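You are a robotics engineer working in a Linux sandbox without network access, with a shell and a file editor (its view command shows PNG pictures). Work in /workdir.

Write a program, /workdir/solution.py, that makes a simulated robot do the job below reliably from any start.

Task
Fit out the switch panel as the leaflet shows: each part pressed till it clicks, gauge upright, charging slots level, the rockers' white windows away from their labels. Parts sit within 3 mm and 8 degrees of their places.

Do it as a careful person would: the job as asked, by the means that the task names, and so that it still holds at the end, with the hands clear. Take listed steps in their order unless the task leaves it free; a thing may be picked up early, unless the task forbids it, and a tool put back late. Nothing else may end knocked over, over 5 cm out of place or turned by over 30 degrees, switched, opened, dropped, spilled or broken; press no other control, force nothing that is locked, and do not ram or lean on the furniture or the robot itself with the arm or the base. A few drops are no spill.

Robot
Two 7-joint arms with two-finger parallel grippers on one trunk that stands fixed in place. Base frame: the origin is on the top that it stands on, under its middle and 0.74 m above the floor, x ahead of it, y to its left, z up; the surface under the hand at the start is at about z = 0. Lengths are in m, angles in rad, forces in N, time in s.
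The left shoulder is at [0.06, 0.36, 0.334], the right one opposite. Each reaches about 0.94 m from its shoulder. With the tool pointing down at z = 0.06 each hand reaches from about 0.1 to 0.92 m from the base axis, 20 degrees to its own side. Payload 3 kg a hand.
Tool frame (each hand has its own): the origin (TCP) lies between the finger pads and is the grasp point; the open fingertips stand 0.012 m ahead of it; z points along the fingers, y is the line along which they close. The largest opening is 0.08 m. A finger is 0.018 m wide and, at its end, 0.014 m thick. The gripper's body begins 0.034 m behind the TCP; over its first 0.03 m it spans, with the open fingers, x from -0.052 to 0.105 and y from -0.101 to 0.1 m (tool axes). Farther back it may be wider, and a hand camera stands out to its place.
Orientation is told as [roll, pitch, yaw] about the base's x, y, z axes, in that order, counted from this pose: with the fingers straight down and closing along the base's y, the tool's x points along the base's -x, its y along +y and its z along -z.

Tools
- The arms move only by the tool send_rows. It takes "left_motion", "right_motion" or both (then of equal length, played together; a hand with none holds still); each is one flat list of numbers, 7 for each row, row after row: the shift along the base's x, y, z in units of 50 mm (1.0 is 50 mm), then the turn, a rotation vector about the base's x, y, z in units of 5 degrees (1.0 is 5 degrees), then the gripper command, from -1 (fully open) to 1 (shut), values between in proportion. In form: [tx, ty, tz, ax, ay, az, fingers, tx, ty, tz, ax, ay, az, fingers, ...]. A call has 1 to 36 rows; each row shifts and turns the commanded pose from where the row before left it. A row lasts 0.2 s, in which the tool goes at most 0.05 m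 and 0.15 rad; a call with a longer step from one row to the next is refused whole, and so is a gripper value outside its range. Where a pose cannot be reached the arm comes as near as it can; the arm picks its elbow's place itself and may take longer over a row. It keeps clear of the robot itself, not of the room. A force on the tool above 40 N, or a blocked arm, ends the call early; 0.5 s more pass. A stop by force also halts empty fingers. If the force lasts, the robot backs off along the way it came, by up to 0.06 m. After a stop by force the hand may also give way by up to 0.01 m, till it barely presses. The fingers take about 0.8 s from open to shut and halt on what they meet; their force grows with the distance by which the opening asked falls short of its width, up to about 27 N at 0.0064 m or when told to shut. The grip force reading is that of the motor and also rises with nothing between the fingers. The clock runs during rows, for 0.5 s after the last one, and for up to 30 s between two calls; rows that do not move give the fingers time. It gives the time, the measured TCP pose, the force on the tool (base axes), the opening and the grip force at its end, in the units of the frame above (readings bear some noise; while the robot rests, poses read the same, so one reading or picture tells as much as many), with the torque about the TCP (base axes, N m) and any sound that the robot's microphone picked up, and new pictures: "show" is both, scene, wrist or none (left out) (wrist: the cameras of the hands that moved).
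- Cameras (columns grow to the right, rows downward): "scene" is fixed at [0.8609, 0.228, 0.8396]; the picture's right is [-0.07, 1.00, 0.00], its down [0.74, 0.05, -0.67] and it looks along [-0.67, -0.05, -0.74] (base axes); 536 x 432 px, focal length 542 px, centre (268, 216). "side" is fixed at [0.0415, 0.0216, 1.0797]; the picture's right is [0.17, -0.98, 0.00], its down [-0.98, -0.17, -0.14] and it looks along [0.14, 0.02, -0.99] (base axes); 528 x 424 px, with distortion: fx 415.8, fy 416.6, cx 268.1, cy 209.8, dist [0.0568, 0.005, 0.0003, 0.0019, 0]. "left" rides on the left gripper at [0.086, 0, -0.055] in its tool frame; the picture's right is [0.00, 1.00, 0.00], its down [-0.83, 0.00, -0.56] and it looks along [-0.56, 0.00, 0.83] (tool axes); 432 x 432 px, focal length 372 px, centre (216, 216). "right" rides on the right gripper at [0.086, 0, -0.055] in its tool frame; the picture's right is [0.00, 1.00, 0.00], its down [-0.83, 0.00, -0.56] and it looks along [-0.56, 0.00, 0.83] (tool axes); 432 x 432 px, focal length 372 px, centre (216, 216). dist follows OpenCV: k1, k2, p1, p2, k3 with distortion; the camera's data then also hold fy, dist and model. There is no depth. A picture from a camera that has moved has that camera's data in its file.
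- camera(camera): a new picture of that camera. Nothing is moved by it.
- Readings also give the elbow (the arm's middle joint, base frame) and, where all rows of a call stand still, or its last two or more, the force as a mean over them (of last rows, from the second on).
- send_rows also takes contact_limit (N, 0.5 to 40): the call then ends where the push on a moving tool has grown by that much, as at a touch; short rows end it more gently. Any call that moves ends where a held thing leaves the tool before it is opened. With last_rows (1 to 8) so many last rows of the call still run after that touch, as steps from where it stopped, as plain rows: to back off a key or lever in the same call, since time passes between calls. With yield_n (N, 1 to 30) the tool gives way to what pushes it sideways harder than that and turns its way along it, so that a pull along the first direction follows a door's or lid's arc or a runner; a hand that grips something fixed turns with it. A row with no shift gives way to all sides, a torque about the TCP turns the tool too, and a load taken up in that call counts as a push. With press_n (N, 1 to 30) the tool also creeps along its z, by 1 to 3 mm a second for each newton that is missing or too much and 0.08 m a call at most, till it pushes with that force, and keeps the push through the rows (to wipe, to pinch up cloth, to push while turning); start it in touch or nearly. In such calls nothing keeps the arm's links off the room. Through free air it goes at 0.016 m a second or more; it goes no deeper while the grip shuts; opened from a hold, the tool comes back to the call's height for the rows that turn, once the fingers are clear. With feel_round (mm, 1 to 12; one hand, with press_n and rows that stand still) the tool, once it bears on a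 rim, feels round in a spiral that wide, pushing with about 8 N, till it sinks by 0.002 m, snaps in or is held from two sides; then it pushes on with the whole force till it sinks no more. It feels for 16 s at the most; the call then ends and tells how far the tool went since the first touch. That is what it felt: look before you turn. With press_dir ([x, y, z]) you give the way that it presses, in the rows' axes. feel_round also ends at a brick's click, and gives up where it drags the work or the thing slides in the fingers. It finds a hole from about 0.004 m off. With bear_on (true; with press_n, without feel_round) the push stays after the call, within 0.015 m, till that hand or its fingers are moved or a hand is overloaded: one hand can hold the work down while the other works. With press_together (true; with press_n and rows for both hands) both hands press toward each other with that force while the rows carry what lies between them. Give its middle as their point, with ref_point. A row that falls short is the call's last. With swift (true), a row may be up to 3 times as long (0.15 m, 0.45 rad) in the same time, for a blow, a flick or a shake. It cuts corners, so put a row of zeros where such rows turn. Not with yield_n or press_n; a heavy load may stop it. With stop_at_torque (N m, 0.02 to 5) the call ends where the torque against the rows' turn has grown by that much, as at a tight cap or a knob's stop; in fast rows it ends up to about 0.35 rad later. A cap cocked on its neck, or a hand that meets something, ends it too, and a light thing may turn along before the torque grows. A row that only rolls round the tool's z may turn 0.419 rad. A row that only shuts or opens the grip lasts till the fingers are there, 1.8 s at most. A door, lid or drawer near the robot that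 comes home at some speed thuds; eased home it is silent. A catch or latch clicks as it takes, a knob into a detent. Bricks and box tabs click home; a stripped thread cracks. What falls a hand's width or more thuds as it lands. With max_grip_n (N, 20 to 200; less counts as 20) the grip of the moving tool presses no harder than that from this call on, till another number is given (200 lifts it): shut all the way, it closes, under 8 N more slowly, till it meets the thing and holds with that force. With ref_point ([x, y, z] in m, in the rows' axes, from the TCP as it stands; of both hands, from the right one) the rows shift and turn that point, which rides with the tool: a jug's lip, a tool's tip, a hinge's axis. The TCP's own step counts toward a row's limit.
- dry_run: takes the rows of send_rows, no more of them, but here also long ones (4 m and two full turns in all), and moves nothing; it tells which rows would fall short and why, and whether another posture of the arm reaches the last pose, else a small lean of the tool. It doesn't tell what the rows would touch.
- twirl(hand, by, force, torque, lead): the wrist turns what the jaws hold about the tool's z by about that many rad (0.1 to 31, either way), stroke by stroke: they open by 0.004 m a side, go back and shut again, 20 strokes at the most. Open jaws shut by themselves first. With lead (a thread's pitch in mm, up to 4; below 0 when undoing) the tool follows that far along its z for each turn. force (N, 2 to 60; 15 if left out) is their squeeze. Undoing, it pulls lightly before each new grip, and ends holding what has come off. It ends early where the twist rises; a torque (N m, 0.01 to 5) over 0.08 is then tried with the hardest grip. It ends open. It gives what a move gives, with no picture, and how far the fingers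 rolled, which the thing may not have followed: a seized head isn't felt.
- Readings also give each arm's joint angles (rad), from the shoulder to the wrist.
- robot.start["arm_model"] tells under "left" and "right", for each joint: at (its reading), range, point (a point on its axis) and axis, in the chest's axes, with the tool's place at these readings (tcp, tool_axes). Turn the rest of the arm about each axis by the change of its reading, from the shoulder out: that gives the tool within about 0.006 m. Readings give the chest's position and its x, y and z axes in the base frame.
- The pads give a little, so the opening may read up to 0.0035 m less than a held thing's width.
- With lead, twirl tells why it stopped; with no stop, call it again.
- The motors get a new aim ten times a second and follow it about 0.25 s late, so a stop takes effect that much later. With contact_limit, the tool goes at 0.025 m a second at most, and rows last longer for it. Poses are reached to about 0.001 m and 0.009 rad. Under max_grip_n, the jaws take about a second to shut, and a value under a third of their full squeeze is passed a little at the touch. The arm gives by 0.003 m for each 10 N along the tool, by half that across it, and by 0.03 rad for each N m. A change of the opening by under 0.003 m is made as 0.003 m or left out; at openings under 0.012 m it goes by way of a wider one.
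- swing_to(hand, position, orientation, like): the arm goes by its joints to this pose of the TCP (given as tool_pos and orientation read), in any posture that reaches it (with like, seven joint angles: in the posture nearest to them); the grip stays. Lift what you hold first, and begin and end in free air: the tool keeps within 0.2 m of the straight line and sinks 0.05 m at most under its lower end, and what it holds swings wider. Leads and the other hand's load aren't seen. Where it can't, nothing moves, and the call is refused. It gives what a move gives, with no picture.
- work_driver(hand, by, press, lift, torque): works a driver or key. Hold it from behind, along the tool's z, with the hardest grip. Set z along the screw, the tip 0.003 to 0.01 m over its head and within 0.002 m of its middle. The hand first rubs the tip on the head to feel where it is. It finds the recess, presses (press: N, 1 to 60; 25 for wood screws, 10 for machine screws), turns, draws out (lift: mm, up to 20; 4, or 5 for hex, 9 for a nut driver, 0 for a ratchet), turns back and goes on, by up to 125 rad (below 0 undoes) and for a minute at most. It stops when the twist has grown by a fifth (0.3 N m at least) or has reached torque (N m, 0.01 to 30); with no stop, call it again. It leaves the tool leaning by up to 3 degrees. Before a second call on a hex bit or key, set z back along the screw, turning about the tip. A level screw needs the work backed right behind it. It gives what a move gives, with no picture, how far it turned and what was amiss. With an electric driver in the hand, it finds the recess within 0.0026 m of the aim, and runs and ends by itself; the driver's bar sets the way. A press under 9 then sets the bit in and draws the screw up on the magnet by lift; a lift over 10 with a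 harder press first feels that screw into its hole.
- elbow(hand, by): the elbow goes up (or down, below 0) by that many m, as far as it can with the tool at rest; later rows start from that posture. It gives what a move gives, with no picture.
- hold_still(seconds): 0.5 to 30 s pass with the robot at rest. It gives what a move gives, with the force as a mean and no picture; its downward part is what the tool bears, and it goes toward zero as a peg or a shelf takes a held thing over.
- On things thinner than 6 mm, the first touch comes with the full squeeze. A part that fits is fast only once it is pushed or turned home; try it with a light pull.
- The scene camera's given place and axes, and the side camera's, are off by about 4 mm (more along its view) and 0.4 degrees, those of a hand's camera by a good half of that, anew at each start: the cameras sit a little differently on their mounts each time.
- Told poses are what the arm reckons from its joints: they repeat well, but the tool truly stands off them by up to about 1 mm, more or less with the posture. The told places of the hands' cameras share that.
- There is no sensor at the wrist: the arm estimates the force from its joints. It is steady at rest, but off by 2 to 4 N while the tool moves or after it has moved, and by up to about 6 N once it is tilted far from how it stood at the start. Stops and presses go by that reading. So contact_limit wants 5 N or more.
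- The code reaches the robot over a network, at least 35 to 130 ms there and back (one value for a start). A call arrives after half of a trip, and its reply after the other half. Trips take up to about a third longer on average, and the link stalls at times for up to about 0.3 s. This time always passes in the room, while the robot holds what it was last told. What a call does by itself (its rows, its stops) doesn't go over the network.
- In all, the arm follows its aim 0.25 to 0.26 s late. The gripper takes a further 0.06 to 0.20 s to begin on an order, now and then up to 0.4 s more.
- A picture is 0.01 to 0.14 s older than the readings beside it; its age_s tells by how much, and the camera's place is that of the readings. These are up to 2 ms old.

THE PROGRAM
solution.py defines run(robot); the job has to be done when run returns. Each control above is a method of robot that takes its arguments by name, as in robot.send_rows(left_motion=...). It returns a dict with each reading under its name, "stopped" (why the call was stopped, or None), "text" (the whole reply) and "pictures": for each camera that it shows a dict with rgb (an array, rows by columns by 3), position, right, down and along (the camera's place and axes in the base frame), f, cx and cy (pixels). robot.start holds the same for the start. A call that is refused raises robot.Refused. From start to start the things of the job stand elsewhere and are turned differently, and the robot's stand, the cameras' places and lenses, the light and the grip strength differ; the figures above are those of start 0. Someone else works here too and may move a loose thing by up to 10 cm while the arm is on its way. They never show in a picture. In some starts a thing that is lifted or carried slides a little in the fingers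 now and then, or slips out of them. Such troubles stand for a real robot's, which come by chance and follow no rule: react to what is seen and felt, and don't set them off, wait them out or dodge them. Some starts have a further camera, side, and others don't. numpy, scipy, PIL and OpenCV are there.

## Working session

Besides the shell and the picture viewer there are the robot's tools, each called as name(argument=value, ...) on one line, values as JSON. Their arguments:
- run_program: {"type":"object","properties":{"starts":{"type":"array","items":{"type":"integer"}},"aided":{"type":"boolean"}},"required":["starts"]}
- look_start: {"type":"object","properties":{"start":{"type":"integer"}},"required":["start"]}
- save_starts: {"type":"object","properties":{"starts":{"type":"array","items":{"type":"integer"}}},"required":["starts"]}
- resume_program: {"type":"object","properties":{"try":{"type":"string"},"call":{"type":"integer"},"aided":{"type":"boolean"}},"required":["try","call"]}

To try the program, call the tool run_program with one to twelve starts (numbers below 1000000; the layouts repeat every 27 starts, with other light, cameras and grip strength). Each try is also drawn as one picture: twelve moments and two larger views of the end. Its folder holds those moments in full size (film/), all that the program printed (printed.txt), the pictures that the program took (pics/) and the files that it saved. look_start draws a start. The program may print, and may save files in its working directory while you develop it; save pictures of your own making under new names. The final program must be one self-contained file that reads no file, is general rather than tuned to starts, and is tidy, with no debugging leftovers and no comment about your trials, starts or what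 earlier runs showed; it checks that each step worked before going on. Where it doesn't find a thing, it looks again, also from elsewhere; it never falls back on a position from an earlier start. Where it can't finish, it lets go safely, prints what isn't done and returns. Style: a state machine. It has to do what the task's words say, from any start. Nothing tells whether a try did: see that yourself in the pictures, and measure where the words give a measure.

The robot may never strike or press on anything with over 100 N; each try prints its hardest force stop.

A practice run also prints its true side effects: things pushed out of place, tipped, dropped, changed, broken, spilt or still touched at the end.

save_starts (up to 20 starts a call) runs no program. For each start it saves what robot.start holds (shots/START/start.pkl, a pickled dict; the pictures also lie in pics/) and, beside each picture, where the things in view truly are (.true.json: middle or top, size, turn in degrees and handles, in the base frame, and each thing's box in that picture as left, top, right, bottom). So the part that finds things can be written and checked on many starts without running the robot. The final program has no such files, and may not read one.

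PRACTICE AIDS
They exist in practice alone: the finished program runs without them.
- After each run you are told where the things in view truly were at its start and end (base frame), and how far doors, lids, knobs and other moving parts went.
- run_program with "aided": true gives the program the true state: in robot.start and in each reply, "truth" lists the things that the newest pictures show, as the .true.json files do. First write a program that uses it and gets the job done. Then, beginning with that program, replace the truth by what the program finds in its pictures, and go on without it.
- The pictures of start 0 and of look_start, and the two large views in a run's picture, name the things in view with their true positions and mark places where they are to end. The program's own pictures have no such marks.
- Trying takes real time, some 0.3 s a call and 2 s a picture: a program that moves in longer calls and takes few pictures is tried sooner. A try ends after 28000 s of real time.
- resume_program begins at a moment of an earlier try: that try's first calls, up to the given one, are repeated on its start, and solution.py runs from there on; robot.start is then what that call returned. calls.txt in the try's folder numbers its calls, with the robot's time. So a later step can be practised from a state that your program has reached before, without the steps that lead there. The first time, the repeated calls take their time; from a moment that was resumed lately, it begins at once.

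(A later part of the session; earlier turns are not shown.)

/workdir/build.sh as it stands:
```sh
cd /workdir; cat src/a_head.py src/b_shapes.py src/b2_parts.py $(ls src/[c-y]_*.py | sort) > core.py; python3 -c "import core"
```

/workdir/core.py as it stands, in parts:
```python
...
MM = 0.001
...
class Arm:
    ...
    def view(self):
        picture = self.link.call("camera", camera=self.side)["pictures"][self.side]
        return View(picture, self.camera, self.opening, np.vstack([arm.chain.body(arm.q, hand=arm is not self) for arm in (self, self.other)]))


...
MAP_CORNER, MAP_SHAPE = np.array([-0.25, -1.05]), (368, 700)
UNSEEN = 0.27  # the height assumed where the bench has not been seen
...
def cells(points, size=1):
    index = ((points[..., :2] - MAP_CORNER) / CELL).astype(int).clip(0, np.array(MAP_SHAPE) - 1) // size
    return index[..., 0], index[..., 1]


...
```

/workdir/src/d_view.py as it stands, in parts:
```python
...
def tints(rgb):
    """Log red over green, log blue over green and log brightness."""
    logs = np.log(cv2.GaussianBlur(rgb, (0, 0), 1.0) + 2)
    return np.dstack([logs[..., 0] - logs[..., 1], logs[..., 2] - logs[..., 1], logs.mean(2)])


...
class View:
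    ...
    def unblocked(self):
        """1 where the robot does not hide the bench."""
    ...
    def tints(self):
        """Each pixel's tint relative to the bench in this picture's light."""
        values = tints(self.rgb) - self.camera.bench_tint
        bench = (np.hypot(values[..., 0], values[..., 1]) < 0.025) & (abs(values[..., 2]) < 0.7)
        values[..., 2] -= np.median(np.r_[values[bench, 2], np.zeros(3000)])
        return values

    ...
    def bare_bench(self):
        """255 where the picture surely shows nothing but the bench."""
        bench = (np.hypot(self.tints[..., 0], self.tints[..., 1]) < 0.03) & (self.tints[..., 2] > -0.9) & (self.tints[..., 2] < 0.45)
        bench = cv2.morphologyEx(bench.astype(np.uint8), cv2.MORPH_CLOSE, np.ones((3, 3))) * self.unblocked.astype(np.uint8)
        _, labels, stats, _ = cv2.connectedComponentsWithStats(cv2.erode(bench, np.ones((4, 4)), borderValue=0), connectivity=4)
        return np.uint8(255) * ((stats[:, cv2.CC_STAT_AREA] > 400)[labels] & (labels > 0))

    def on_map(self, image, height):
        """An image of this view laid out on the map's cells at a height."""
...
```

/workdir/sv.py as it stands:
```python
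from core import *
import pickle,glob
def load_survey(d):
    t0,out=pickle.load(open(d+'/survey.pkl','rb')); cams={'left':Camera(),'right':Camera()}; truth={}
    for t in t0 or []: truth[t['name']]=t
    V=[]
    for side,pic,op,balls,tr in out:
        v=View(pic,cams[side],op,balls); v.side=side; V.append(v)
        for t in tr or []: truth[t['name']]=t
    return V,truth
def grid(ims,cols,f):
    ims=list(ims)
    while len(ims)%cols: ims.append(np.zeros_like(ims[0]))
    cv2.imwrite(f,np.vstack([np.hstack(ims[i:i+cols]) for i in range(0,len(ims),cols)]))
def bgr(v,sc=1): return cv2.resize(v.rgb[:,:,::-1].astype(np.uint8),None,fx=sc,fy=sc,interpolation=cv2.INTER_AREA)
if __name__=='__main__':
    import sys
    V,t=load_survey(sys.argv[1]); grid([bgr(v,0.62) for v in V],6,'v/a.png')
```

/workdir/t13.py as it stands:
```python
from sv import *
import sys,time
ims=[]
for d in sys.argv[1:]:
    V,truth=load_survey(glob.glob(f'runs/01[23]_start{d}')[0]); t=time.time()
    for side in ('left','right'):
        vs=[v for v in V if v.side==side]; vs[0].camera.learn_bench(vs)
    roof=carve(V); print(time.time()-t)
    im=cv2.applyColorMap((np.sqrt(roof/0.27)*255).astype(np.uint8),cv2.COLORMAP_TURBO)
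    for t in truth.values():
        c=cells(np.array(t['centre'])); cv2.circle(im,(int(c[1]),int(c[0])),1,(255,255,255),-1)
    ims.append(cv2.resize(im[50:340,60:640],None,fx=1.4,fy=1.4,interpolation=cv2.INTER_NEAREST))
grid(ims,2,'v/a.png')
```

View /workdir/v/a.png

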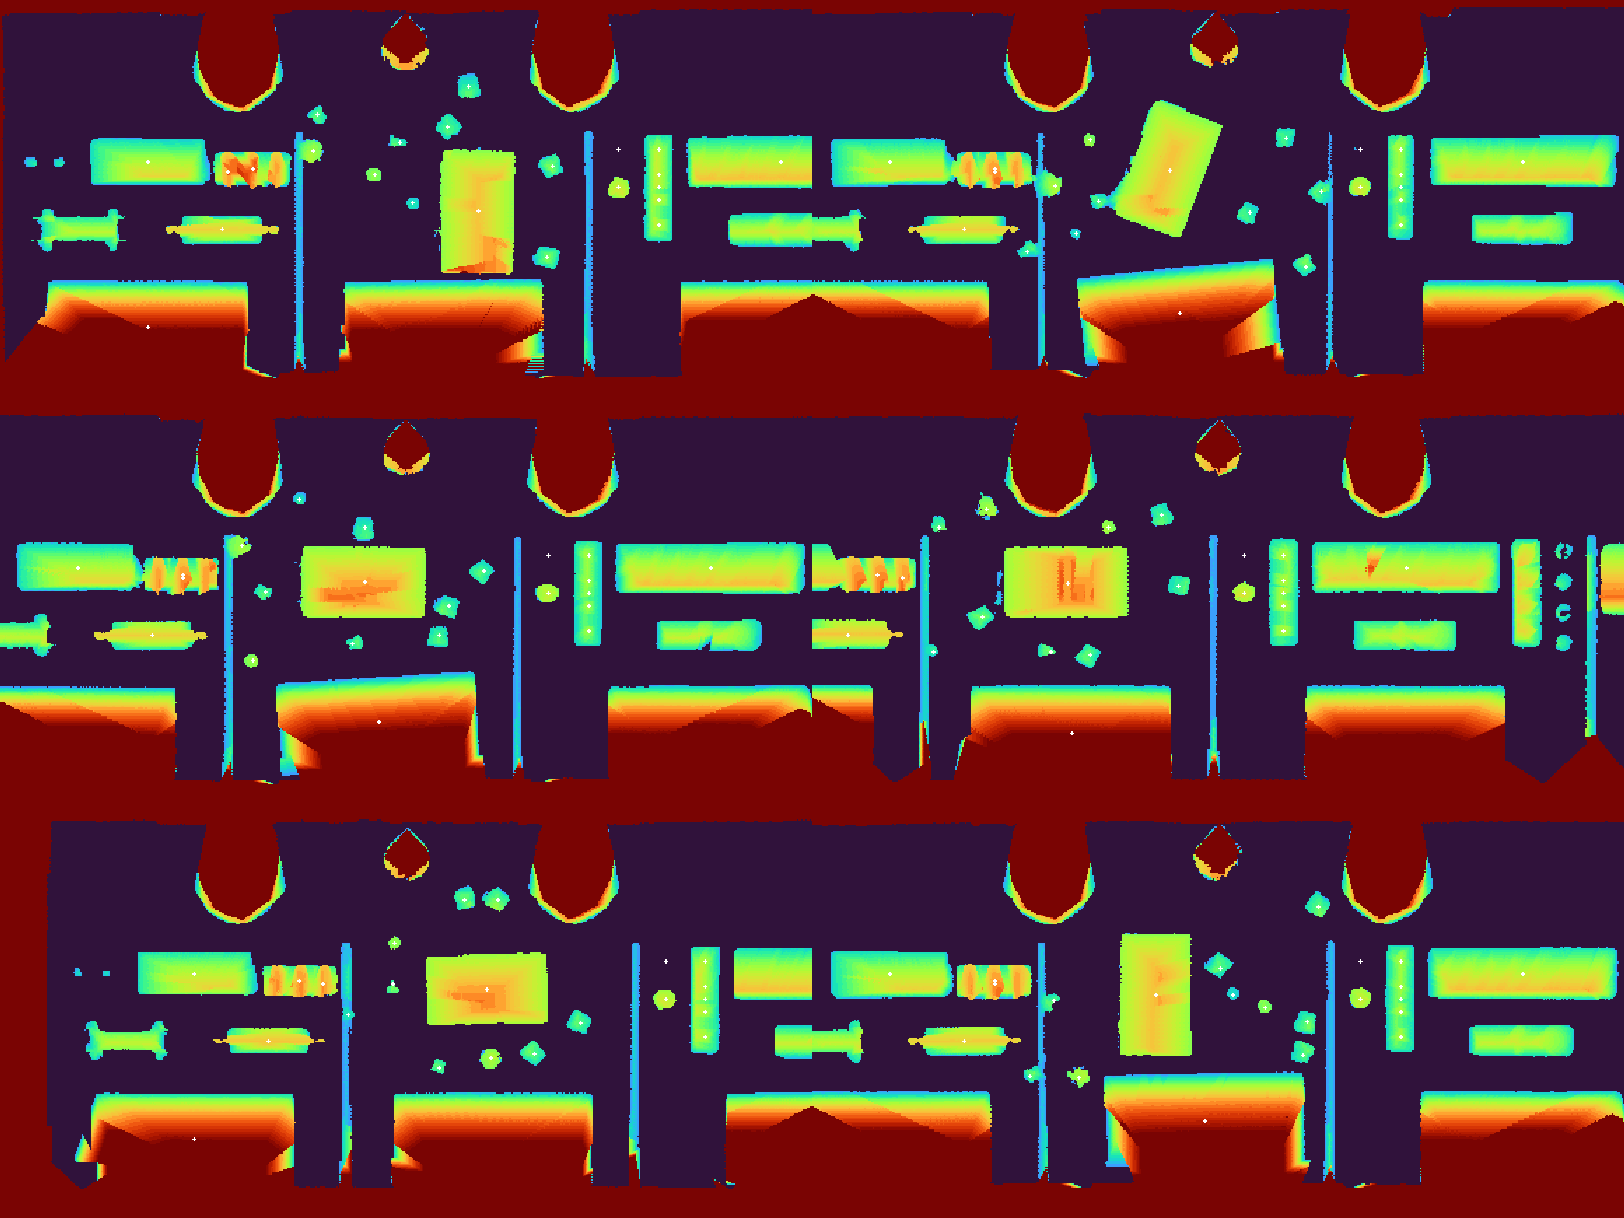

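```bash
cd /workdir; python3 - <<'EOF'
s=open('src/d_view.py').read()
a=s.index('        bench = (np.hypot(self.tints[..., 0], self.tints[..., 1]) < 0.03)'); b=s.index('        _, labels, stats')
s=s[:a]+'''        light = cv2.morphologyEx(self.tints[..., 2], cv2.MORPH_CLOSE, np.ones((5, 5)))
        even = np.hypot(cv2.Sobel(light, -1, 1, 0), cv2.Sobel(light, -1, 0, 1)) < 0.3
        bench = (np.hypot(self.tints[..., 0], self.tints[..., 1]) < 0.03) & (light > -0.9) & (light < 0.45)
        bench = cv2.morphologyEx(bench.astype(np.uint8), cv2.MORPH_CLOSE, np.ones((3, 3))) * even * self.unblocked.astype(np.uint8)
'''+s[b:].replace('np.ones((4, 4))','np.ones((3, 3))')
open('src/d_view.py','w').write(s)
EOF
cat > src/g_find.py <<'EOF'
# ================================================================================ finding things

def mean_on_map(views, image_of, height):
    """The mean over the views of an image's values at the map's cells."""
    total = sum(view.on_map(image_of(view) * view.unblocked, height) for view in views)
    return total / np.maximum(sum(view.on_map(view.unblocked, height) for view in views), 1)


def carve(views):
    """Upper bounds for the heights on the bench: a line of sight to bare bench passes through free air."""
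    roof, overhang = np.full(MAP_SHAPE, UNSEEN, np.float32), np.zeros(MAP_SHAPE, np.float32)
    for height in np.r_[np.arange(0.26, 0.12, -0.014), np.arange(0.12, 0.005, -0.006)]:
        free = np.max([view.on_map(view.bare_bench, height) for view in views], 0) > 127
        roof[free] = height
        if height < 0.1:
            solid = ~free & (sum(view.on_map(view.unblocked, height) for view in views) > 4.5)
            overhang = np.maximum(overhang, cv2.morphologyEx(np.float32(solid * (height + 0.006)), cv2.MORPH_OPEN, np.ones((4, 4))))
    roof = np.maximum(roof, overhang)
    roof[roof < 13 * MM] = 0
    return roof
EOF
sh build.sh; python3 t13.py 27 28 33 35 38 40
```

```text
2.004857063293457
2.1877598762512207
2.1808974742889404
2.1718814373016357
2.105804920196533
2.2581372261047363
```

View /workdir/v/a.png

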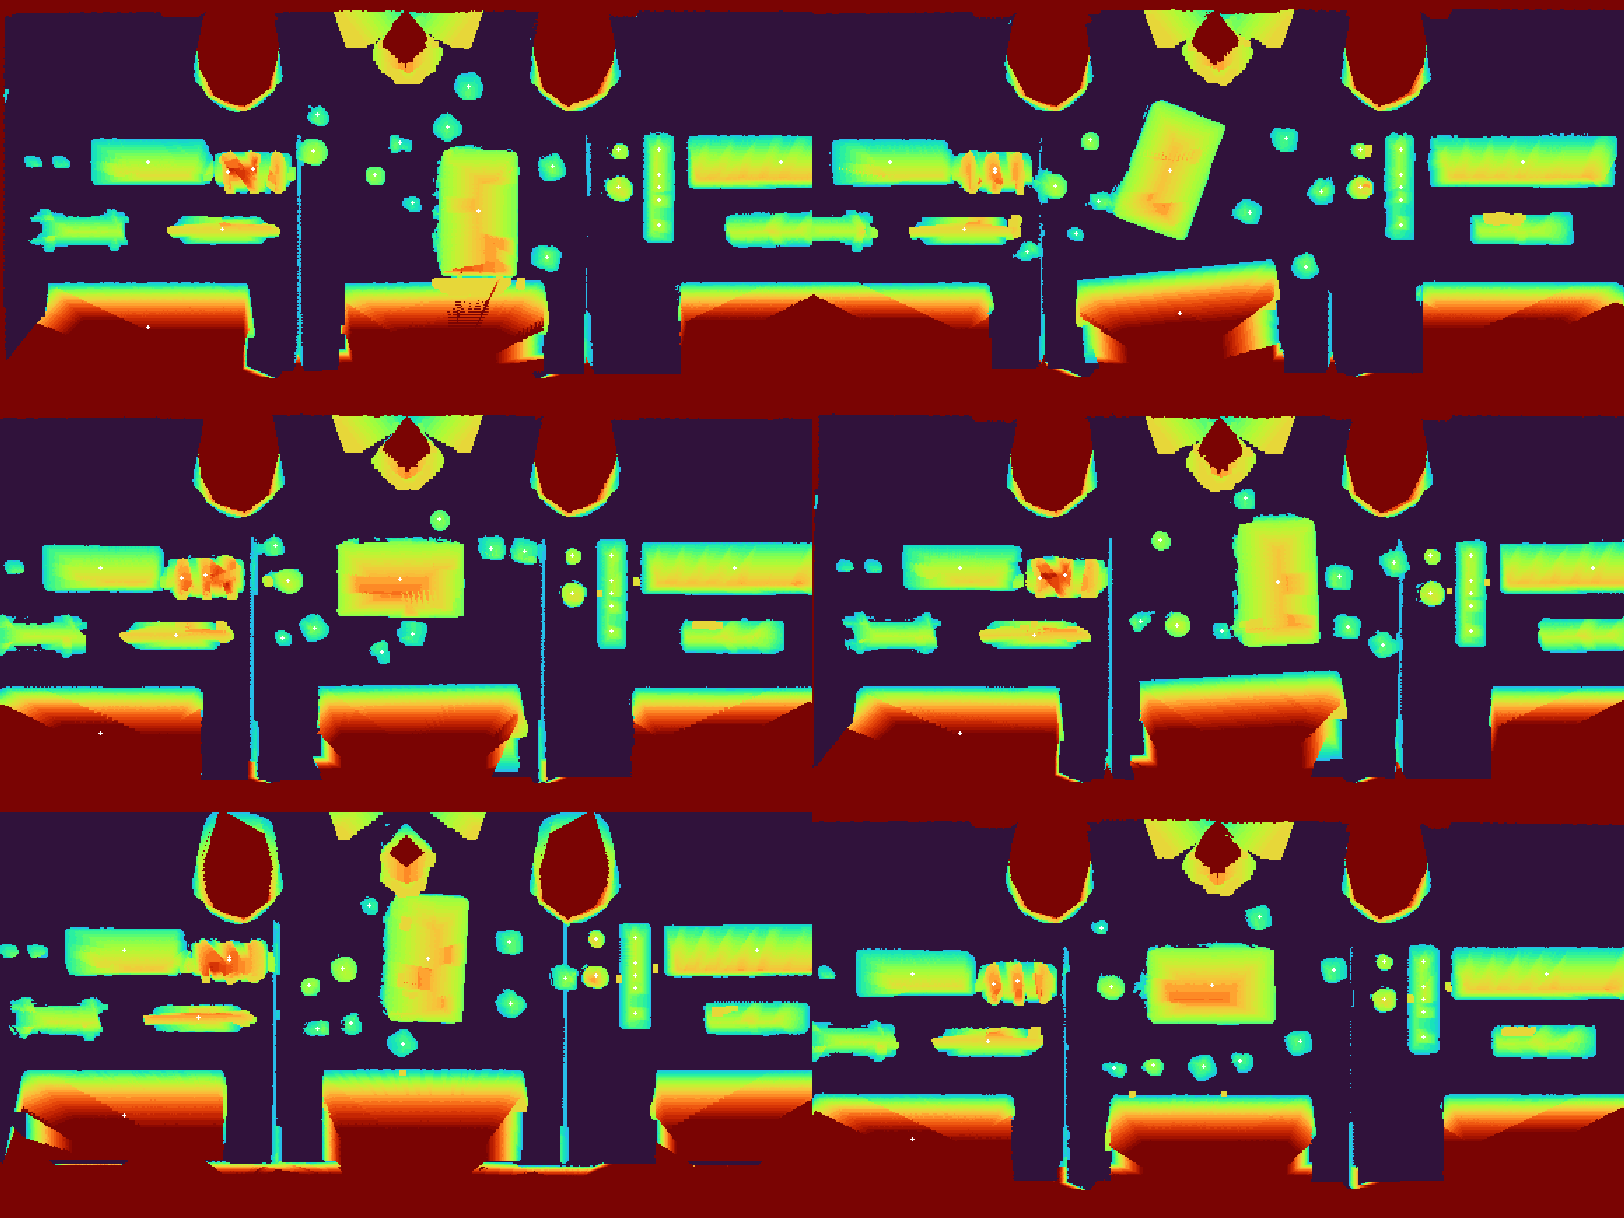

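```bash
cd /workdir && ls && wc -l src/*.py && cat build.sh && cat src/a_head.py src/b_shapes.py
```

```text
__pycache__
build.sh
core.py
crop.py
dev2.py
devlog.py
dump.py
meas.py
mont.py
old
pics
runs
shots
solution.py
src
start0
sv.py
t10.py
t11.py
t12.py
t13.py
t9.py
truthtab.py
v
   94 src/a_head.py
  139 src/b2_parts.py
   98 src/b_shapes.py
  111 src/c_arm.py
  177 src/d_view.py
  109 src/e_motion.py
  158 src/f_room.py
   20 src/g_find.py
  906 total
cd /workdir; cat src/a_head.py src/b_shapes.py src/b2_parts.py $(ls src/[c-y]_*.py | sort) > core.py; python3 -c "import core"
"""Fit out the switch panel with two arms.

A state machine (class Job, at the end) surveys the bench with the hand cameras and then takes the
parts in the leaflet's order. A standing part is picked by its head. A lying one is picked by its
body and handed to the other hand, which takes its head. The part and its hole are measured in one
picture, and the part is lowered, pressed till it clicks and checked.

Poses are 4 x 4 matrices in the base frame. Lengths are in m, angles in rad, forces in N.
"""
import functools
import itertools
from dataclasses import dataclass, field

import cv2
import numpy as np
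from scipy import ndimage
from scipy.spatial import cKDTree
from scipy.spatial.transform import Rotation

MM = 0.001
DEG = np.pi / 180


class Setback(Exception):
    """A step did not work; the state machine decides how to go on."""


# ======================================================================================= poses

def shift(x=0.0, y=0.0, z=0.0):
    T = np.eye(4)
    T[:3, 3] = x, y, z
    return T


def turn(axis, angle):
    """Turn about the axis 'x', 'y' or 'z'; an array of angles gives an array of poses."""
    i, j = {"x": (1, 2), "y": (2, 0), "z": (0, 1)}[axis]
    T = np.broadcast_to(np.eye(4), np.shape(angle) + (4, 4)).copy()
    T[..., i, i] = T[..., j, j] = np.cos(angle)
    T[..., j, i] = np.sin(angle)
    T[..., i, j] = -np.sin(angle)
    return T


def pose(position, axes):
    T = shift(*position)
    T[:3, :3] = axes
    return T


def nudge(step):
    """The pose of a small step: three shifts, then a rotation vector."""
    return pose(step[:3], Rotation.from_rotvec(step[3:6]).as_matrix())


def step_of(T):
    return np.concatenate([T[:3, 3], Rotation.from_matrix(T[:3, :3]).as_rotvec()])


def inverse(T):
    return np.linalg.inv(T)


def carry(T, points):
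    return points @ np.swapaxes(T[..., :3, :3], -1, -2) + (T[..., None, :3, 3] if T.ndim > 2 else T[:3, 3])


def gap(A, B):
    """Distance and angle between two poses."""
    step = step_of(inverse(A) @ B)
    return np.linalg.norm(step[:3]), np.linalg.norm(step[3:])


def between(A, B, share):
    spin = Rotation.from_matrix(B[:3, :3] @ A[:3, :3].T).as_rotvec()
    return pose(A[:3, 3] + share * (B[:3, 3] - A[:3, 3]), Rotation.from_rotvec(share * spin).as_matrix() @ A[:3, :3])


def unit(v):
    return v / (np.linalg.norm(v, axis=-1, keepdims=True) + 1e-12)


def wrap(angle):
    return (angle + np.pi) % (2 * np.pi) - np.pi


def heading(T):
    return np.arctan2(T[1, 0], T[0, 0])


DOWN = turn("y", np.pi)  # the tool's axes at roll = pitch = yaw = 0


# ====================================================================================== shapes

class Solid:
    """A convex piece through rings (z, half x, half y) or (z, radius), given in mm."""

    def __init__(self, paint, rings, at=(0, 0)):
        self.paint, self.round = paint, len(rings[0]) == 2
        if self.round:
            angles = np.linspace(0, 2 * np.pi, 40, endpoint=False)
            outline = np.column_stack([np.cos(angles), np.sin(angles)]) * 1.002
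        else:
            outline = np.array([[1, -1], [1, 1], [-1, 1], [-1, -1]])
        self.rings = MM * np.array([np.column_stack([outline * ring[1:] + at, np.full(len(outline), ring[0])]) for ring in rings])
        self.flat = len(rings) == 1
        following = np.roll(self.rings, -1, 1)
        self.walls = unit(np.cross(following[:-1] - self.rings[:-1], self.rings[1:] - self.rings[:-1]))
        self.normals = np.vstack([self.walls.reshape(-1, 3), [0, 0, -1], [0, 0, 1]])
        self.offsets = (self.normals * np.vstack([self.rings[:-1].reshape(-1, 3), self.rings[0, 0], self.rings[-1, 0]])).sum(1)

    def edges(self, spacing):
        """Rows of point, direction and the normals of the two faces that meet there."""
        count = self.rings.shape[1]
        up = np.tile([0.0, 0, 1], (1, count, 1))
        faces = np.concatenate([up, up] if self.flat else [-up, self.walls, up])
        lines = [(ring[i], ring[(i + 1) % count], faces[k, i], faces[k + 1, i]) for k, ring in enumerate(self.rings) for i in range(count)]
        lines += [(self.rings[k, i], self.rings[k + 1, i], wall[i - 1], wall[i]) for k, wall in enumerate(self.walls) for i in range(count)]
        return np.array([[*(a + share * (b - a)), *unit(b - a), *one, *other]
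                         for a, b, one, other in lines for share in spread(np.linalg.norm(b - a), spacing)])

    def skin(self, spacing):
        """Rows of point and normal, evenly spread over the surface."""
        rows = []
        for lower, upper, wall in zip(self.rings, self.rings[1:], self.walls):
            corners = np.linalg.norm(np.roll(lower, -1, 0) - lower, axis=1).cumsum()
            for rise in spread(np.linalg.norm(upper[0] - lower[0]), spacing):
                ring = lower + rise * (upper - lower)
                place = np.interp(spread(corners[-1], spacing) * corners[-1], np.r_[0, corners], np.arange(len(ring) + 1))
                index, share = place.astype(int), place[:, None] % 1
                rows.append(np.hstack([ring[index] * (1 - share) + np.roll(ring, -1, 0)[index] * share, wall[index]]))
        for ring, sign in [(self.rings[-1], 1)] + ([] if self.flat else [(self.rings[0], -1)]):
            low, size = ring.min(0), np.ptp(ring, axis=0)
            shares = np.array(list(itertools.product(spread(size[0], spacing), spread(size[1], spacing), [0])))
            points = (low + shares * size)[(np.hypot(*(shares[:, :2] - 0.5).T) < 0.5) | (not self.round)]
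            rows.append(np.hstack([points, np.tile([0, 0, sign], (len(points), 1))]))
        return np.vstack(rows)

    def hides(self, points, eye):
        """Which of the points lie behind this piece, seen from the eye."""
        if self.flat:
            low, high = self.rings[0].min(0), self.rings[0].max(0)
            inside = np.linalg.norm((points - (low + high) / 2)[:, :2] / (high - low)[:2], ord=2 if self.round else np.inf, axis=1) < 0.5
            return inside & (points[:, 2] < low[2] - 0.01 * MM) & (points[:, 2] > low[2] - 0.2 * MM)
        rate = (eye - points) @ self.normals.T
        with np.errstate(divide="ignore", invalid="ignore"):
            reach = (self.offsets - 0.1 * MM - points @ self.normals.T) / rate
        return np.maximum(np.where(rate < 0, reach, 0).max(1), 0) < np.minimum(np.where(rate >= 0, reach, 1).min(1), 1)


def spread(length, spacing):
    count = max(1, round(length / spacing))
    return (np.arange(count) + 0.5) / count


class Shape:
    """Convex pieces and flat markings, sampled for matching against pictures and for clearance."""

    def __init__(self, *solids, spacing=1.5 * MM):
        self.solids = solids
        edges, skins = [solid.edges(spacing) for solid in solids], [solid.skin(2 * spacing) for solid in solids]
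        self.edges, self.skin = np.vstack(edges), np.vstack(skins)
        self.skin_paints = np.repeat([PAINTS.index(solid.paint) if solid.paint else -1 for solid in solids], [len(skin) for skin in skins])
        self.patch = (2 * spacing) ** 2
        bend = (self.edges[:, 6:9] * self.edges[:, 9:12]).sum(1)
        self.sharp = (bend < 0.2) | np.repeat([solid.flat for solid in solids], [len(edge) for edge in edges])
        self.corners = np.vstack([solid.rings.reshape(-1, 3) for solid in solids])
        self.cloud = np.vstack([self.corners] + [skin[:, :3] for skin, solid in zip(skins, solids) if not solid.flat])
        self.middle = (self.corners.min(0) + self.corners.max(0)) / 2
        self.radius = np.linalg.norm(self.corners - self.middle, axis=1).max()

    def hides(self, points, eye):
        return np.any([solid.hides(points, eye) for solid in self.solids], 0)

    def outline(self, eye):
        """Points and directions of the edges that show from the eye."""
        towards = eye - self.edges[:, :3]
        one, other = (self.edges[:, 6:9] * towards).sum(1) > 0, (self.edges[:, 9:12] * towards).sum(1) > 0
        edges = self.edges[(one != other) | (one & self.sharp)]
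        edges = edges[~self.hides(edges[:, :3], eye)]
        return edges[:, :3], edges[:, 3:6]

    def face(self, eye):
        """Surface points that show from the eye, their paints and their areas as seen."""
        slant = (self.skin[:, 3:] * unit(eye - self.skin[:, :3])).sum(1)
        shown = np.flatnonzero(slant > 0.1)
        shown = shown[~self.hides(self.skin[shown, :3], eye)]
        return self.skin[shown, :3], self.skin_paints[shown], slant[shown] * self.patch
```

```bash
cd /workdir && cat src/b2_parts.py src/c_arm.py
```

```text
# ==================================================================================== the hand

CAMERA_MOUNT = shift(0.086, 0, -0.055) @ turn("y", -34.25 * DEG) @ turn("z", 90 * DEG)
TIP = 12 * MM  # how far the fingertips stand ahead of the tool's origin
WIDEST = 80 * MM


def hand_boxes(opening):
    """Low and high corners of the hand's boxes in the tool frame; the last four are the fingers."""
    half = opening / 2 / MM
    boxes = [[(-32, -102, -126), (32, 102, -34)], [(-52, -25, -75), (-30, 25, -34)],
             [(65, -22, -85), (108, 22, -34)], [(30, -22, -126), (80, 22, -60)]]
    for wide, thick, back, front in [(10.5, 27, -34, -8), (9, 15, -8, 12)]:
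        boxes += [[(-wide, half, back), (wide, half + thick, front)], [(-wide, -half - thick, back), (wide, -half, front)]]
    return MM * np.array(boxes)


@functools.lru_cache(None)
def hand_points(opening_mm):
    """Points on the hand's body and on its fingers, in the tool frame."""
    clouds = []
    for (low, high), spacing in zip(hand_boxes(opening_mm * MM), [12 * MM] * 4 + [5 * MM] * 4):
        grid = np.stack(np.meshgrid(*[np.linspace(a, b, 2 + int((b - a) / spacing)) for a, b in zip(low, high)]), -1).reshape(-1, 3)
        clouds.append(grid[((grid == low) | (grid == high)).any(1)])
    return np.vstack(clouds[:4]), np.vstack(clouds[4:])


def hand_gap(points, opening):
    """The least distance of points, given in the tool frame, from the hand."""
    low, high = hand_boxes(opening).transpose(1, 0, 2)[:, :, None]
    return np.linalg.norm(np.maximum(np.maximum(low - points, points - high), 0), axis=2).min()


# ======================================================================== the panel and its parts

PAINTS = ["bench", "black", "grey", "white", "metal", "teal", "red", "green", "blue", "yellow", "wood"]
PANEL_TOP = 51 * MM
ROCKER_COLOURS = ["red", "green", "blue", "yellow"]
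ROCKER_COLUMNS = [-84, -28, 28, 84]
ROCKER_ROW, LABEL_ROW, ROUND_ROW = -28, -63, 36

# The panel's frame: origin in the middle of its top, x along it, y from the labels to the round holes.
PANEL = Shape(
    Solid("wood", [(-51, 130, 75), (0, 130, 75)]),
    Solid("black", [(0.05, 24.1)], (-86, ROUND_ROW)), Solid("black", [(0.05, 14.1)], (-15, ROUND_ROW)),
    Solid("black", [(0.05, 12.6)], (40, ROUND_ROW)), Solid("black", [(0.05, 12.1, 12.1)], (96, ROUND_ROW)),
    *[Solid("black", [(0.05, 10.6, 18.6)], (x, ROCKER_ROW)) for x in ROCKER_COLUMNS],
    *[Solid(None, [(0.05, 21.75, 7.2)], (x, LABEL_ROW)) for x in ROCKER_COLUMNS], spacing=2.5 * MM)


@dataclass(eq=False)
class Grasp:
    tool: np.ndarray  # the tool's pose in the part's frame
    width: float
    by_head: bool  # fit for putting the part into its seat
    cost: float


@dataclass(eq=False)
class Part:
    """A part's frame has z along its axis and its origin on the face that comes to rest on the seat."""
    name: str
    shape: Shape
    head: tuple  # where it is held for seating, in mm: the fingertips' height, then radius or half x and half y
    body: tuple  # where else it is held: the lower end's height, then the same
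    seat: np.ndarray = None  # its place in the panel's frame
    turns: tuple = (0,)  # the turns in degrees about its axis by which it may be seated
    depth: float = None  # how far it travels into its seat
    pose: np.ndarray = None  # where it rests; None while it is held or lost
    seated: bool = False

    @property
    def round(self):
        return len(self.body) == 2

    def rests(self):
        """The poses in which it can lie on the bench, but for place and heading."""
        tilts = np.arange(0, 360, 0.5) * DEG
        rests = []
        for roll in (0,) if self.round else (0, 90 * DEG):
            poses = turn("y", tilts) @ turn("z", roll) @ shift(*-self.shape.cloud.mean(0))
            heights = -carry(poses, self.shape.corners)[..., 2].min(1)
            steady = np.flatnonzero(heights == ndimage.minimum_filter1d(heights, 61, mode="wrap"))
            for index in steady[tilts[steady] <= np.pi]:
                if roll == 0 or 0 < tilts[index] < np.pi:
                    rests.append(shift(z=heights[index]) @ poses[index])
        return rests

    def grasps(self):
        """The ways to hold it: by the head from above, across the body and, if flat enough, end to end."""
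        grasps = []
        low, high = self.shape.corners[:, 2].min(), self.shape.corners[:, 2].max()
        for roll in range(0, 360, 15 if self.round else 90):
            about = turn("z", roll * DEG)
            head_width, body_width = (2 * MM * (zone[1] if roll % 180 else zone[-1]) for zone in (self.head, self.body))
            for pitch in (0, -12, 12, -24, 24, -45, 45):
                height = self.head[0] * MM + TIP * np.cos(pitch * DEG) + 9 * MM * abs(np.sin(pitch * DEG))
                tool = about @ shift(z=height) @ turn("y", pitch * DEG) @ DOWN
                grasps.append(Grasp(tool, head_width, abs(pitch) < 30, abs(pitch) / 12 + 20 * head_width))
            for pitch, flip, skew in itertools.product((90, 110, 70, 130, 50, 155, 180), (0, np.pi), (0,) if self.round else (0, -14, 14)):
                tool = about @ shift(z=(self.body[0] + 7.5) * MM) @ turn("z", skew * DEG) @ turn("y", pitch * DEG) @ shift(z=5 * MM)
                slant = abs(skew * DEG)
                width = body_width * np.cos(slant) + 18 * MM * np.sin(slant)
                grasps.append(Grasp(tool @ DOWN @ turn("z", flip), width, False, abs(pitch - 90) / 40 + abs(skew) / 7))
            if self.name.endswith("rocker"):
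                for pitch, flip in itertools.product((0, -20, 20, -40, 40), (0, np.pi)):
                    tool = about @ shift(z=(low + high) / 2) @ turn("y", np.pi / 2) @ turn("x", pitch * DEG) @ shift(z=6 * MM)
                    grasps.append(Grasp(tool @ DOWN @ turn("z", flip + np.pi / 2), high - low, False, 2 + abs(pitch) / 40))
        return [grasp for grasp in grasps if hand_gap(carry(inverse(grasp.tool), self.shape.cloud), grasp.width + 3 * MM) > 0.3 * MM]


def stem(paint, length, *half):
    """The piece of a part that goes through the panel."""
    return Solid(paint, [(-length, *np.subtract(half, 2)), (2 - length, *half), (0, *half)])


def leaflet_parts():
    """The parts in the leaflet's order. The rockers get their seats when the labels have been read."""
    any_turn = tuple(range(0, 360, 15))
    parts = [
        Part("gauge", Shape(stem("black", 28, 24), Solid("metal", [(0, 28), (9, 28), (11, 26.3)]), Solid("white", [(11.05, 24.4)])),
             (1.5, 28), (-28, 24), shift(-86 * MM, ROUND_ROW * MM), depth=28 * MM),
        Part("charging outlet", Shape(stem("black", 30, 14), Solid("teal", [(0, 18), (9.4, 18), (11.3, 16.5)])),
             (1.5, 18), (-30, 14), shift(-15 * MM, ROUND_ROW * MM), (0, 180), 30 * MM),
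        Part("power outlet", Shape(stem("metal", 30.3, 12.6), Solid("white", [(0, 16.6), (10.1, 16.6), (11.2, 15.5)]), Solid(None, [(11.25, 10.5)])),
             (1.5, 16.6), (-30.3, 12.6), shift(40 * MM, ROUND_ROW * MM), any_turn, 30.3 * MM),
        Part("dimmer", Shape(stem("black", 22.4, 12.1, 12.1), Solid("grey", [(0, 17, 17), (8.7, 17, 17)]), Solid("metal", [(8.7, 2.9), (21.5, 2.9)])),
             (1.2, 17, 17), (-22.4, 12.1, 12.1), shift(96 * MM, ROUND_ROW * MM), (0, 90, 180, 270), 22.4 * MM),
        Part("knob", Shape(Solid("black", [(0, 12.9), (17.9, 12.9), (20, 11.3)])),
             (7, 12.9), (-8, 12.9), shift(96 * MM, ROUND_ROW * MM, 9.5 * MM), any_turn, 12 * MM)]
    for colour in ROCKER_COLOURS:
        shape = Shape(stem("black", 26.7, 10.55, 18.7), Solid("black", [(0, 12.9, 22), (3.6, 12.9, 22)]),
                      Solid(colour, [(3.6, 9.7, 18.3), (13.2, 9.7, 18.3), (14.2, 8.7, 17.3)]), Solid("white", [(14.25, 6, 4.5)], (0, 9)))
        parts.append(Part(colour + " rocker", shape, (4.8, 9.7, 18.3), (-26.7, 10.55, 18.7), depth=26.7 * MM))
    return parts


# ================================================================================== kinematics

# The arm stretched straight up, from its shoulder: each joint's axis and a point on it.
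JOINT_AXES = "zyzyzyz"
ELBOW, WRIST, TCP = np.array([[0.0825, 0, 0.316], [0, 0, 0.700], [-0.088, 0, 0.907]])
JOINT_POINTS = np.array([[0, 0, 0], [0, 0, 0], [0, 0, 0], ELBOW, WRIST, WRIST, TCP])
# The links in that posture as capsules: link, both ends, radius.
LINK_CAPSULES = [
    (1, (0, 0, -0.19), (0, -0.03, -0.05), 0.065), (1, (0, -0.07, 0), (0, 0, 0), 0.065),
    (2, (0, 0.07, 0), (0, 0, 0), 0.065), (2, (0, 0.03, 0.06), (0, 0, 0.19), 0.065),
    (3, (0, 0, 0.19), (0.06, 0.04, 0.29), 0.062), (3, (0.0825, 0.055, 0.316), ELBOW, 0.06),
    (4, (0.0825, -0.055, 0.316), ELBOW, 0.06), (4, (0.06, -0.04, 0.34), (0, 0, 0.42), 0.062),
    (5, (0, 0, 0.42), (0, 0.01, 0.50), 0.062), (5, (0, 0.06, 0.53), (0, 0.09, 0.64), 0.04),
    (5, (0, 0.075, 0.70), WRIST, 0.055), (6, WRIST, (-0.088, 0, 0.70), 0.05),
    (6, (-0.088, 0, 0.685), (-0.088, 0, 0.75), 0.048), (7, (-0.088, 0, 0.77), (-0.088, 0, 0.79), 0.048)]
# The hand as capsules in the tool frame, for coarse checks.
HAND_CAPSULES = [
    ((0, -0.075, -0.068), (0, 0.075, -0.068), 0.042), ((-0.03, 0, -0.057), (-0.03, 0, -0.057), 0.034),
    ((0.03, 0, -0.10), (0.087, 0, -0.058), 0.03), ((0, -0.045, -0.008), (0, 0.045, -0.008), 0.024)]


def capsule_balls(a, b, radius):
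    a, b = np.array(a, float), np.array(b, float)
    count = 1 + int(np.ceil(np.linalg.norm(b - a) / (0.8 * radius)))
    return [(*(a + share * (b - a)), radius) for share in np.linspace(0, 1, count)]


# The pole between the arms as balls, less the gap that the robot keeps from itself.
STAND = np.array([(0, 0, 0.02, 0.045), (0.035, 0, 0.1, 0.025), (-0.04, 0, 0.1, 0.03), *capsule_balls((0, 0, 0.05), (-0.13, 0, 0.65), 0.02)])


class Chain:
    """One arm's kinematics and shape. Joint angles q are in the robot's own signs."""

    def __init__(self, model, chest):
        self.shoulder = carry(chest, np.array(model["point"][0]))
        self.limits = np.array(model["range"])
        self.signs = np.array([np.sign(model["axis"][0][2]) if axis == "z" else 1.0 for axis in JOINT_AXES])
        balls = [(link, *ball) for link, *capsule in LINK_CAPSULES for ball in capsule_balls(*capsule)]
        balls += [(8, *ball) for capsule in HAND_CAPSULES for ball in capsule_balls(*capsule)]
        balls = np.array(balls)
        self.ball_links, self.ball_centres, self.ball_radii = balls[:, 0].astype(int), balls[:, 1:4], balls[:, 4]
        self.foot = np.array([(self.shoulder[0] - 0.01, self.shoulder[1], z, radius) for z, radius in [(0, 0.085), (0.06, 0.08), (0.12, 0.065)]])

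    def frames(self, q):
        """For postures (n, 7), the poses (n, 9, 4, 4) of the foot, the seven links and the tool."""
        angles = np.atleast_2d(q) * self.signs
        frames = [np.broadcast_to(shift(*self.shoulder), (len(angles), 4, 4))]
        for axis, point, angle in zip(JOINT_AXES, JOINT_POINTS, angles.T):
            frames.append(frames[-1] @ (shift(*point) @ turn(axis, angle) @ shift(*-point)))
        frames.append(frames[-1] @ shift(*TCP))
        return np.stack(frames, 1)

    def tool(self, q):
        return self.frames(q)[0, 8]

    def balls(self, q):
        frames = self.frames(q)[:, self.ball_links]
        return np.einsum("nbij,bj->nbi", frames[..., :3, :3], self.ball_centres) + frames[..., :3, 3]

    def body(self, q, hand=True):
        """The whole arm in one posture, as rows of centre and radius."""
        return np.vstack([self.foot, np.column_stack([self.balls(q)[0], self.ball_radii])[(self.ball_links < 8) | hand]])

    def slack(self, q):
        """How far the nearest joint is from its limit."""
        return np.minimum(q - self.limits[:, 0], self.limits[:, 1] - q).min(-1)

    def postures(self, T, slack=0.08):
        """Postures that put the tool at T, solved in closed form for a fan of last-joint angles."""
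        a7 = np.tile(np.linspace(*self.limits[6], 72) * self.signs[6], 2)
        R6 = (T @ turn("z", -a7))[:, :3, :3]
        reach = T[:3, 3] - R6 @ (TCP - WRIST) - self.shoulder
        upper, fore = ELBOW, WRIST - ELBOW
        cosine = ((reach ** 2).sum(1) - upper @ upper - fore @ fore) / (2 * np.linalg.norm(upper) * np.linalg.norm(fore))
        a4 = np.arctan2(upper[0], upper[2]) - np.arctan2(fore[0], fore[2]) + np.arccos(np.clip(cosine, -1, 1))
        in4 = turn("y", -a4)[:, :3, :3] @ upper + fore
        in6 = np.einsum("nji,nj->ni", R6, reach)
        ratio = in4[:, 2] / np.hypot(in6[:, 0], in6[:, 2])
        a6 = np.repeat([1, -1], len(a7) // 2) * np.arccos(np.clip(ratio, -1, 1)) - np.arctan2(in6[:, 0], in6[:, 2])
        in5 = np.einsum("nij,nj->ni", turn("y", a6)[:, :3, :3], in6)
        a5 = np.arctan2(0, in4[:, 0]) - np.arctan2(in5[:, 1], in5[:, 0])
        R3 = R6 @ (turn("y", -a6) @ turn("z", -a5) @ turn("y", -a4))[:, :3, :3]
        a1, a2, a3 = np.arctan2(R3[:, 1, 2], R3[:, 0, 2]), np.arccos(np.clip(R3[:, 2, 2], -1, 1)), np.arctan2(R3[:, 2, 1], -R3[:, 2, 0])
        solved = (abs(cosine) < 1) & (abs(ratio) < 1)
        angles = np.vstack([np.column_stack([a1, a2, a3, a4, a5, a6, a7])[solved],
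                            np.column_stack([a1 + np.pi, -a2, a3 + np.pi, a4, a5, a6, a7])[solved]])
        middle = self.limits.mean(1)
        q = middle + wrap(angles * self.signs - middle)
        return q[self.slack(q) > slack]

    def follow(self, q, T):
        """Bring postures (n, 7) to a nearby tool pose by the least joint motion; also tells which arrived."""
        q = np.array(np.atleast_2d(q))
        axes = np.array([np.eye(3)["xyz".index(axis)] for axis in JOINT_AXES]) * self.signs[:, None]
        for _ in range(25):
            frames = self.frames(q)
            links, tool = frames[:, 1:8], frames[:, 8]
            spin = Rotation.from_matrix(T[:3, :3] @ tool[:, :3, :3].transpose(0, 2, 1)).as_rotvec()
            error = np.hstack([T[:3, 3] - tool[:, :3, 3], 0.3 * spin])
            size = np.linalg.norm(error, axis=1)
            if size.max() < 2e-4:
                break
            along = np.einsum("nkij,kj->nki", links[..., :3, :3], axes)
            lever = tool[:, None, :3, 3] - np.einsum("nkij,kj->nki", links[..., :3, :3], JOINT_POINTS) - links[..., :3, 3]
            J = np.concatenate([np.cross(along, lever), 0.3 * along], 2)
            error *= np.minimum(1, 0.03 / (size + 1e-9))[:, None]
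            q += (J @ np.linalg.solve(J.transpose(0, 2, 1) @ J + 1e-5 * np.eye(6), error[..., None]))[..., 0]
        return q, size < 5e-4
```

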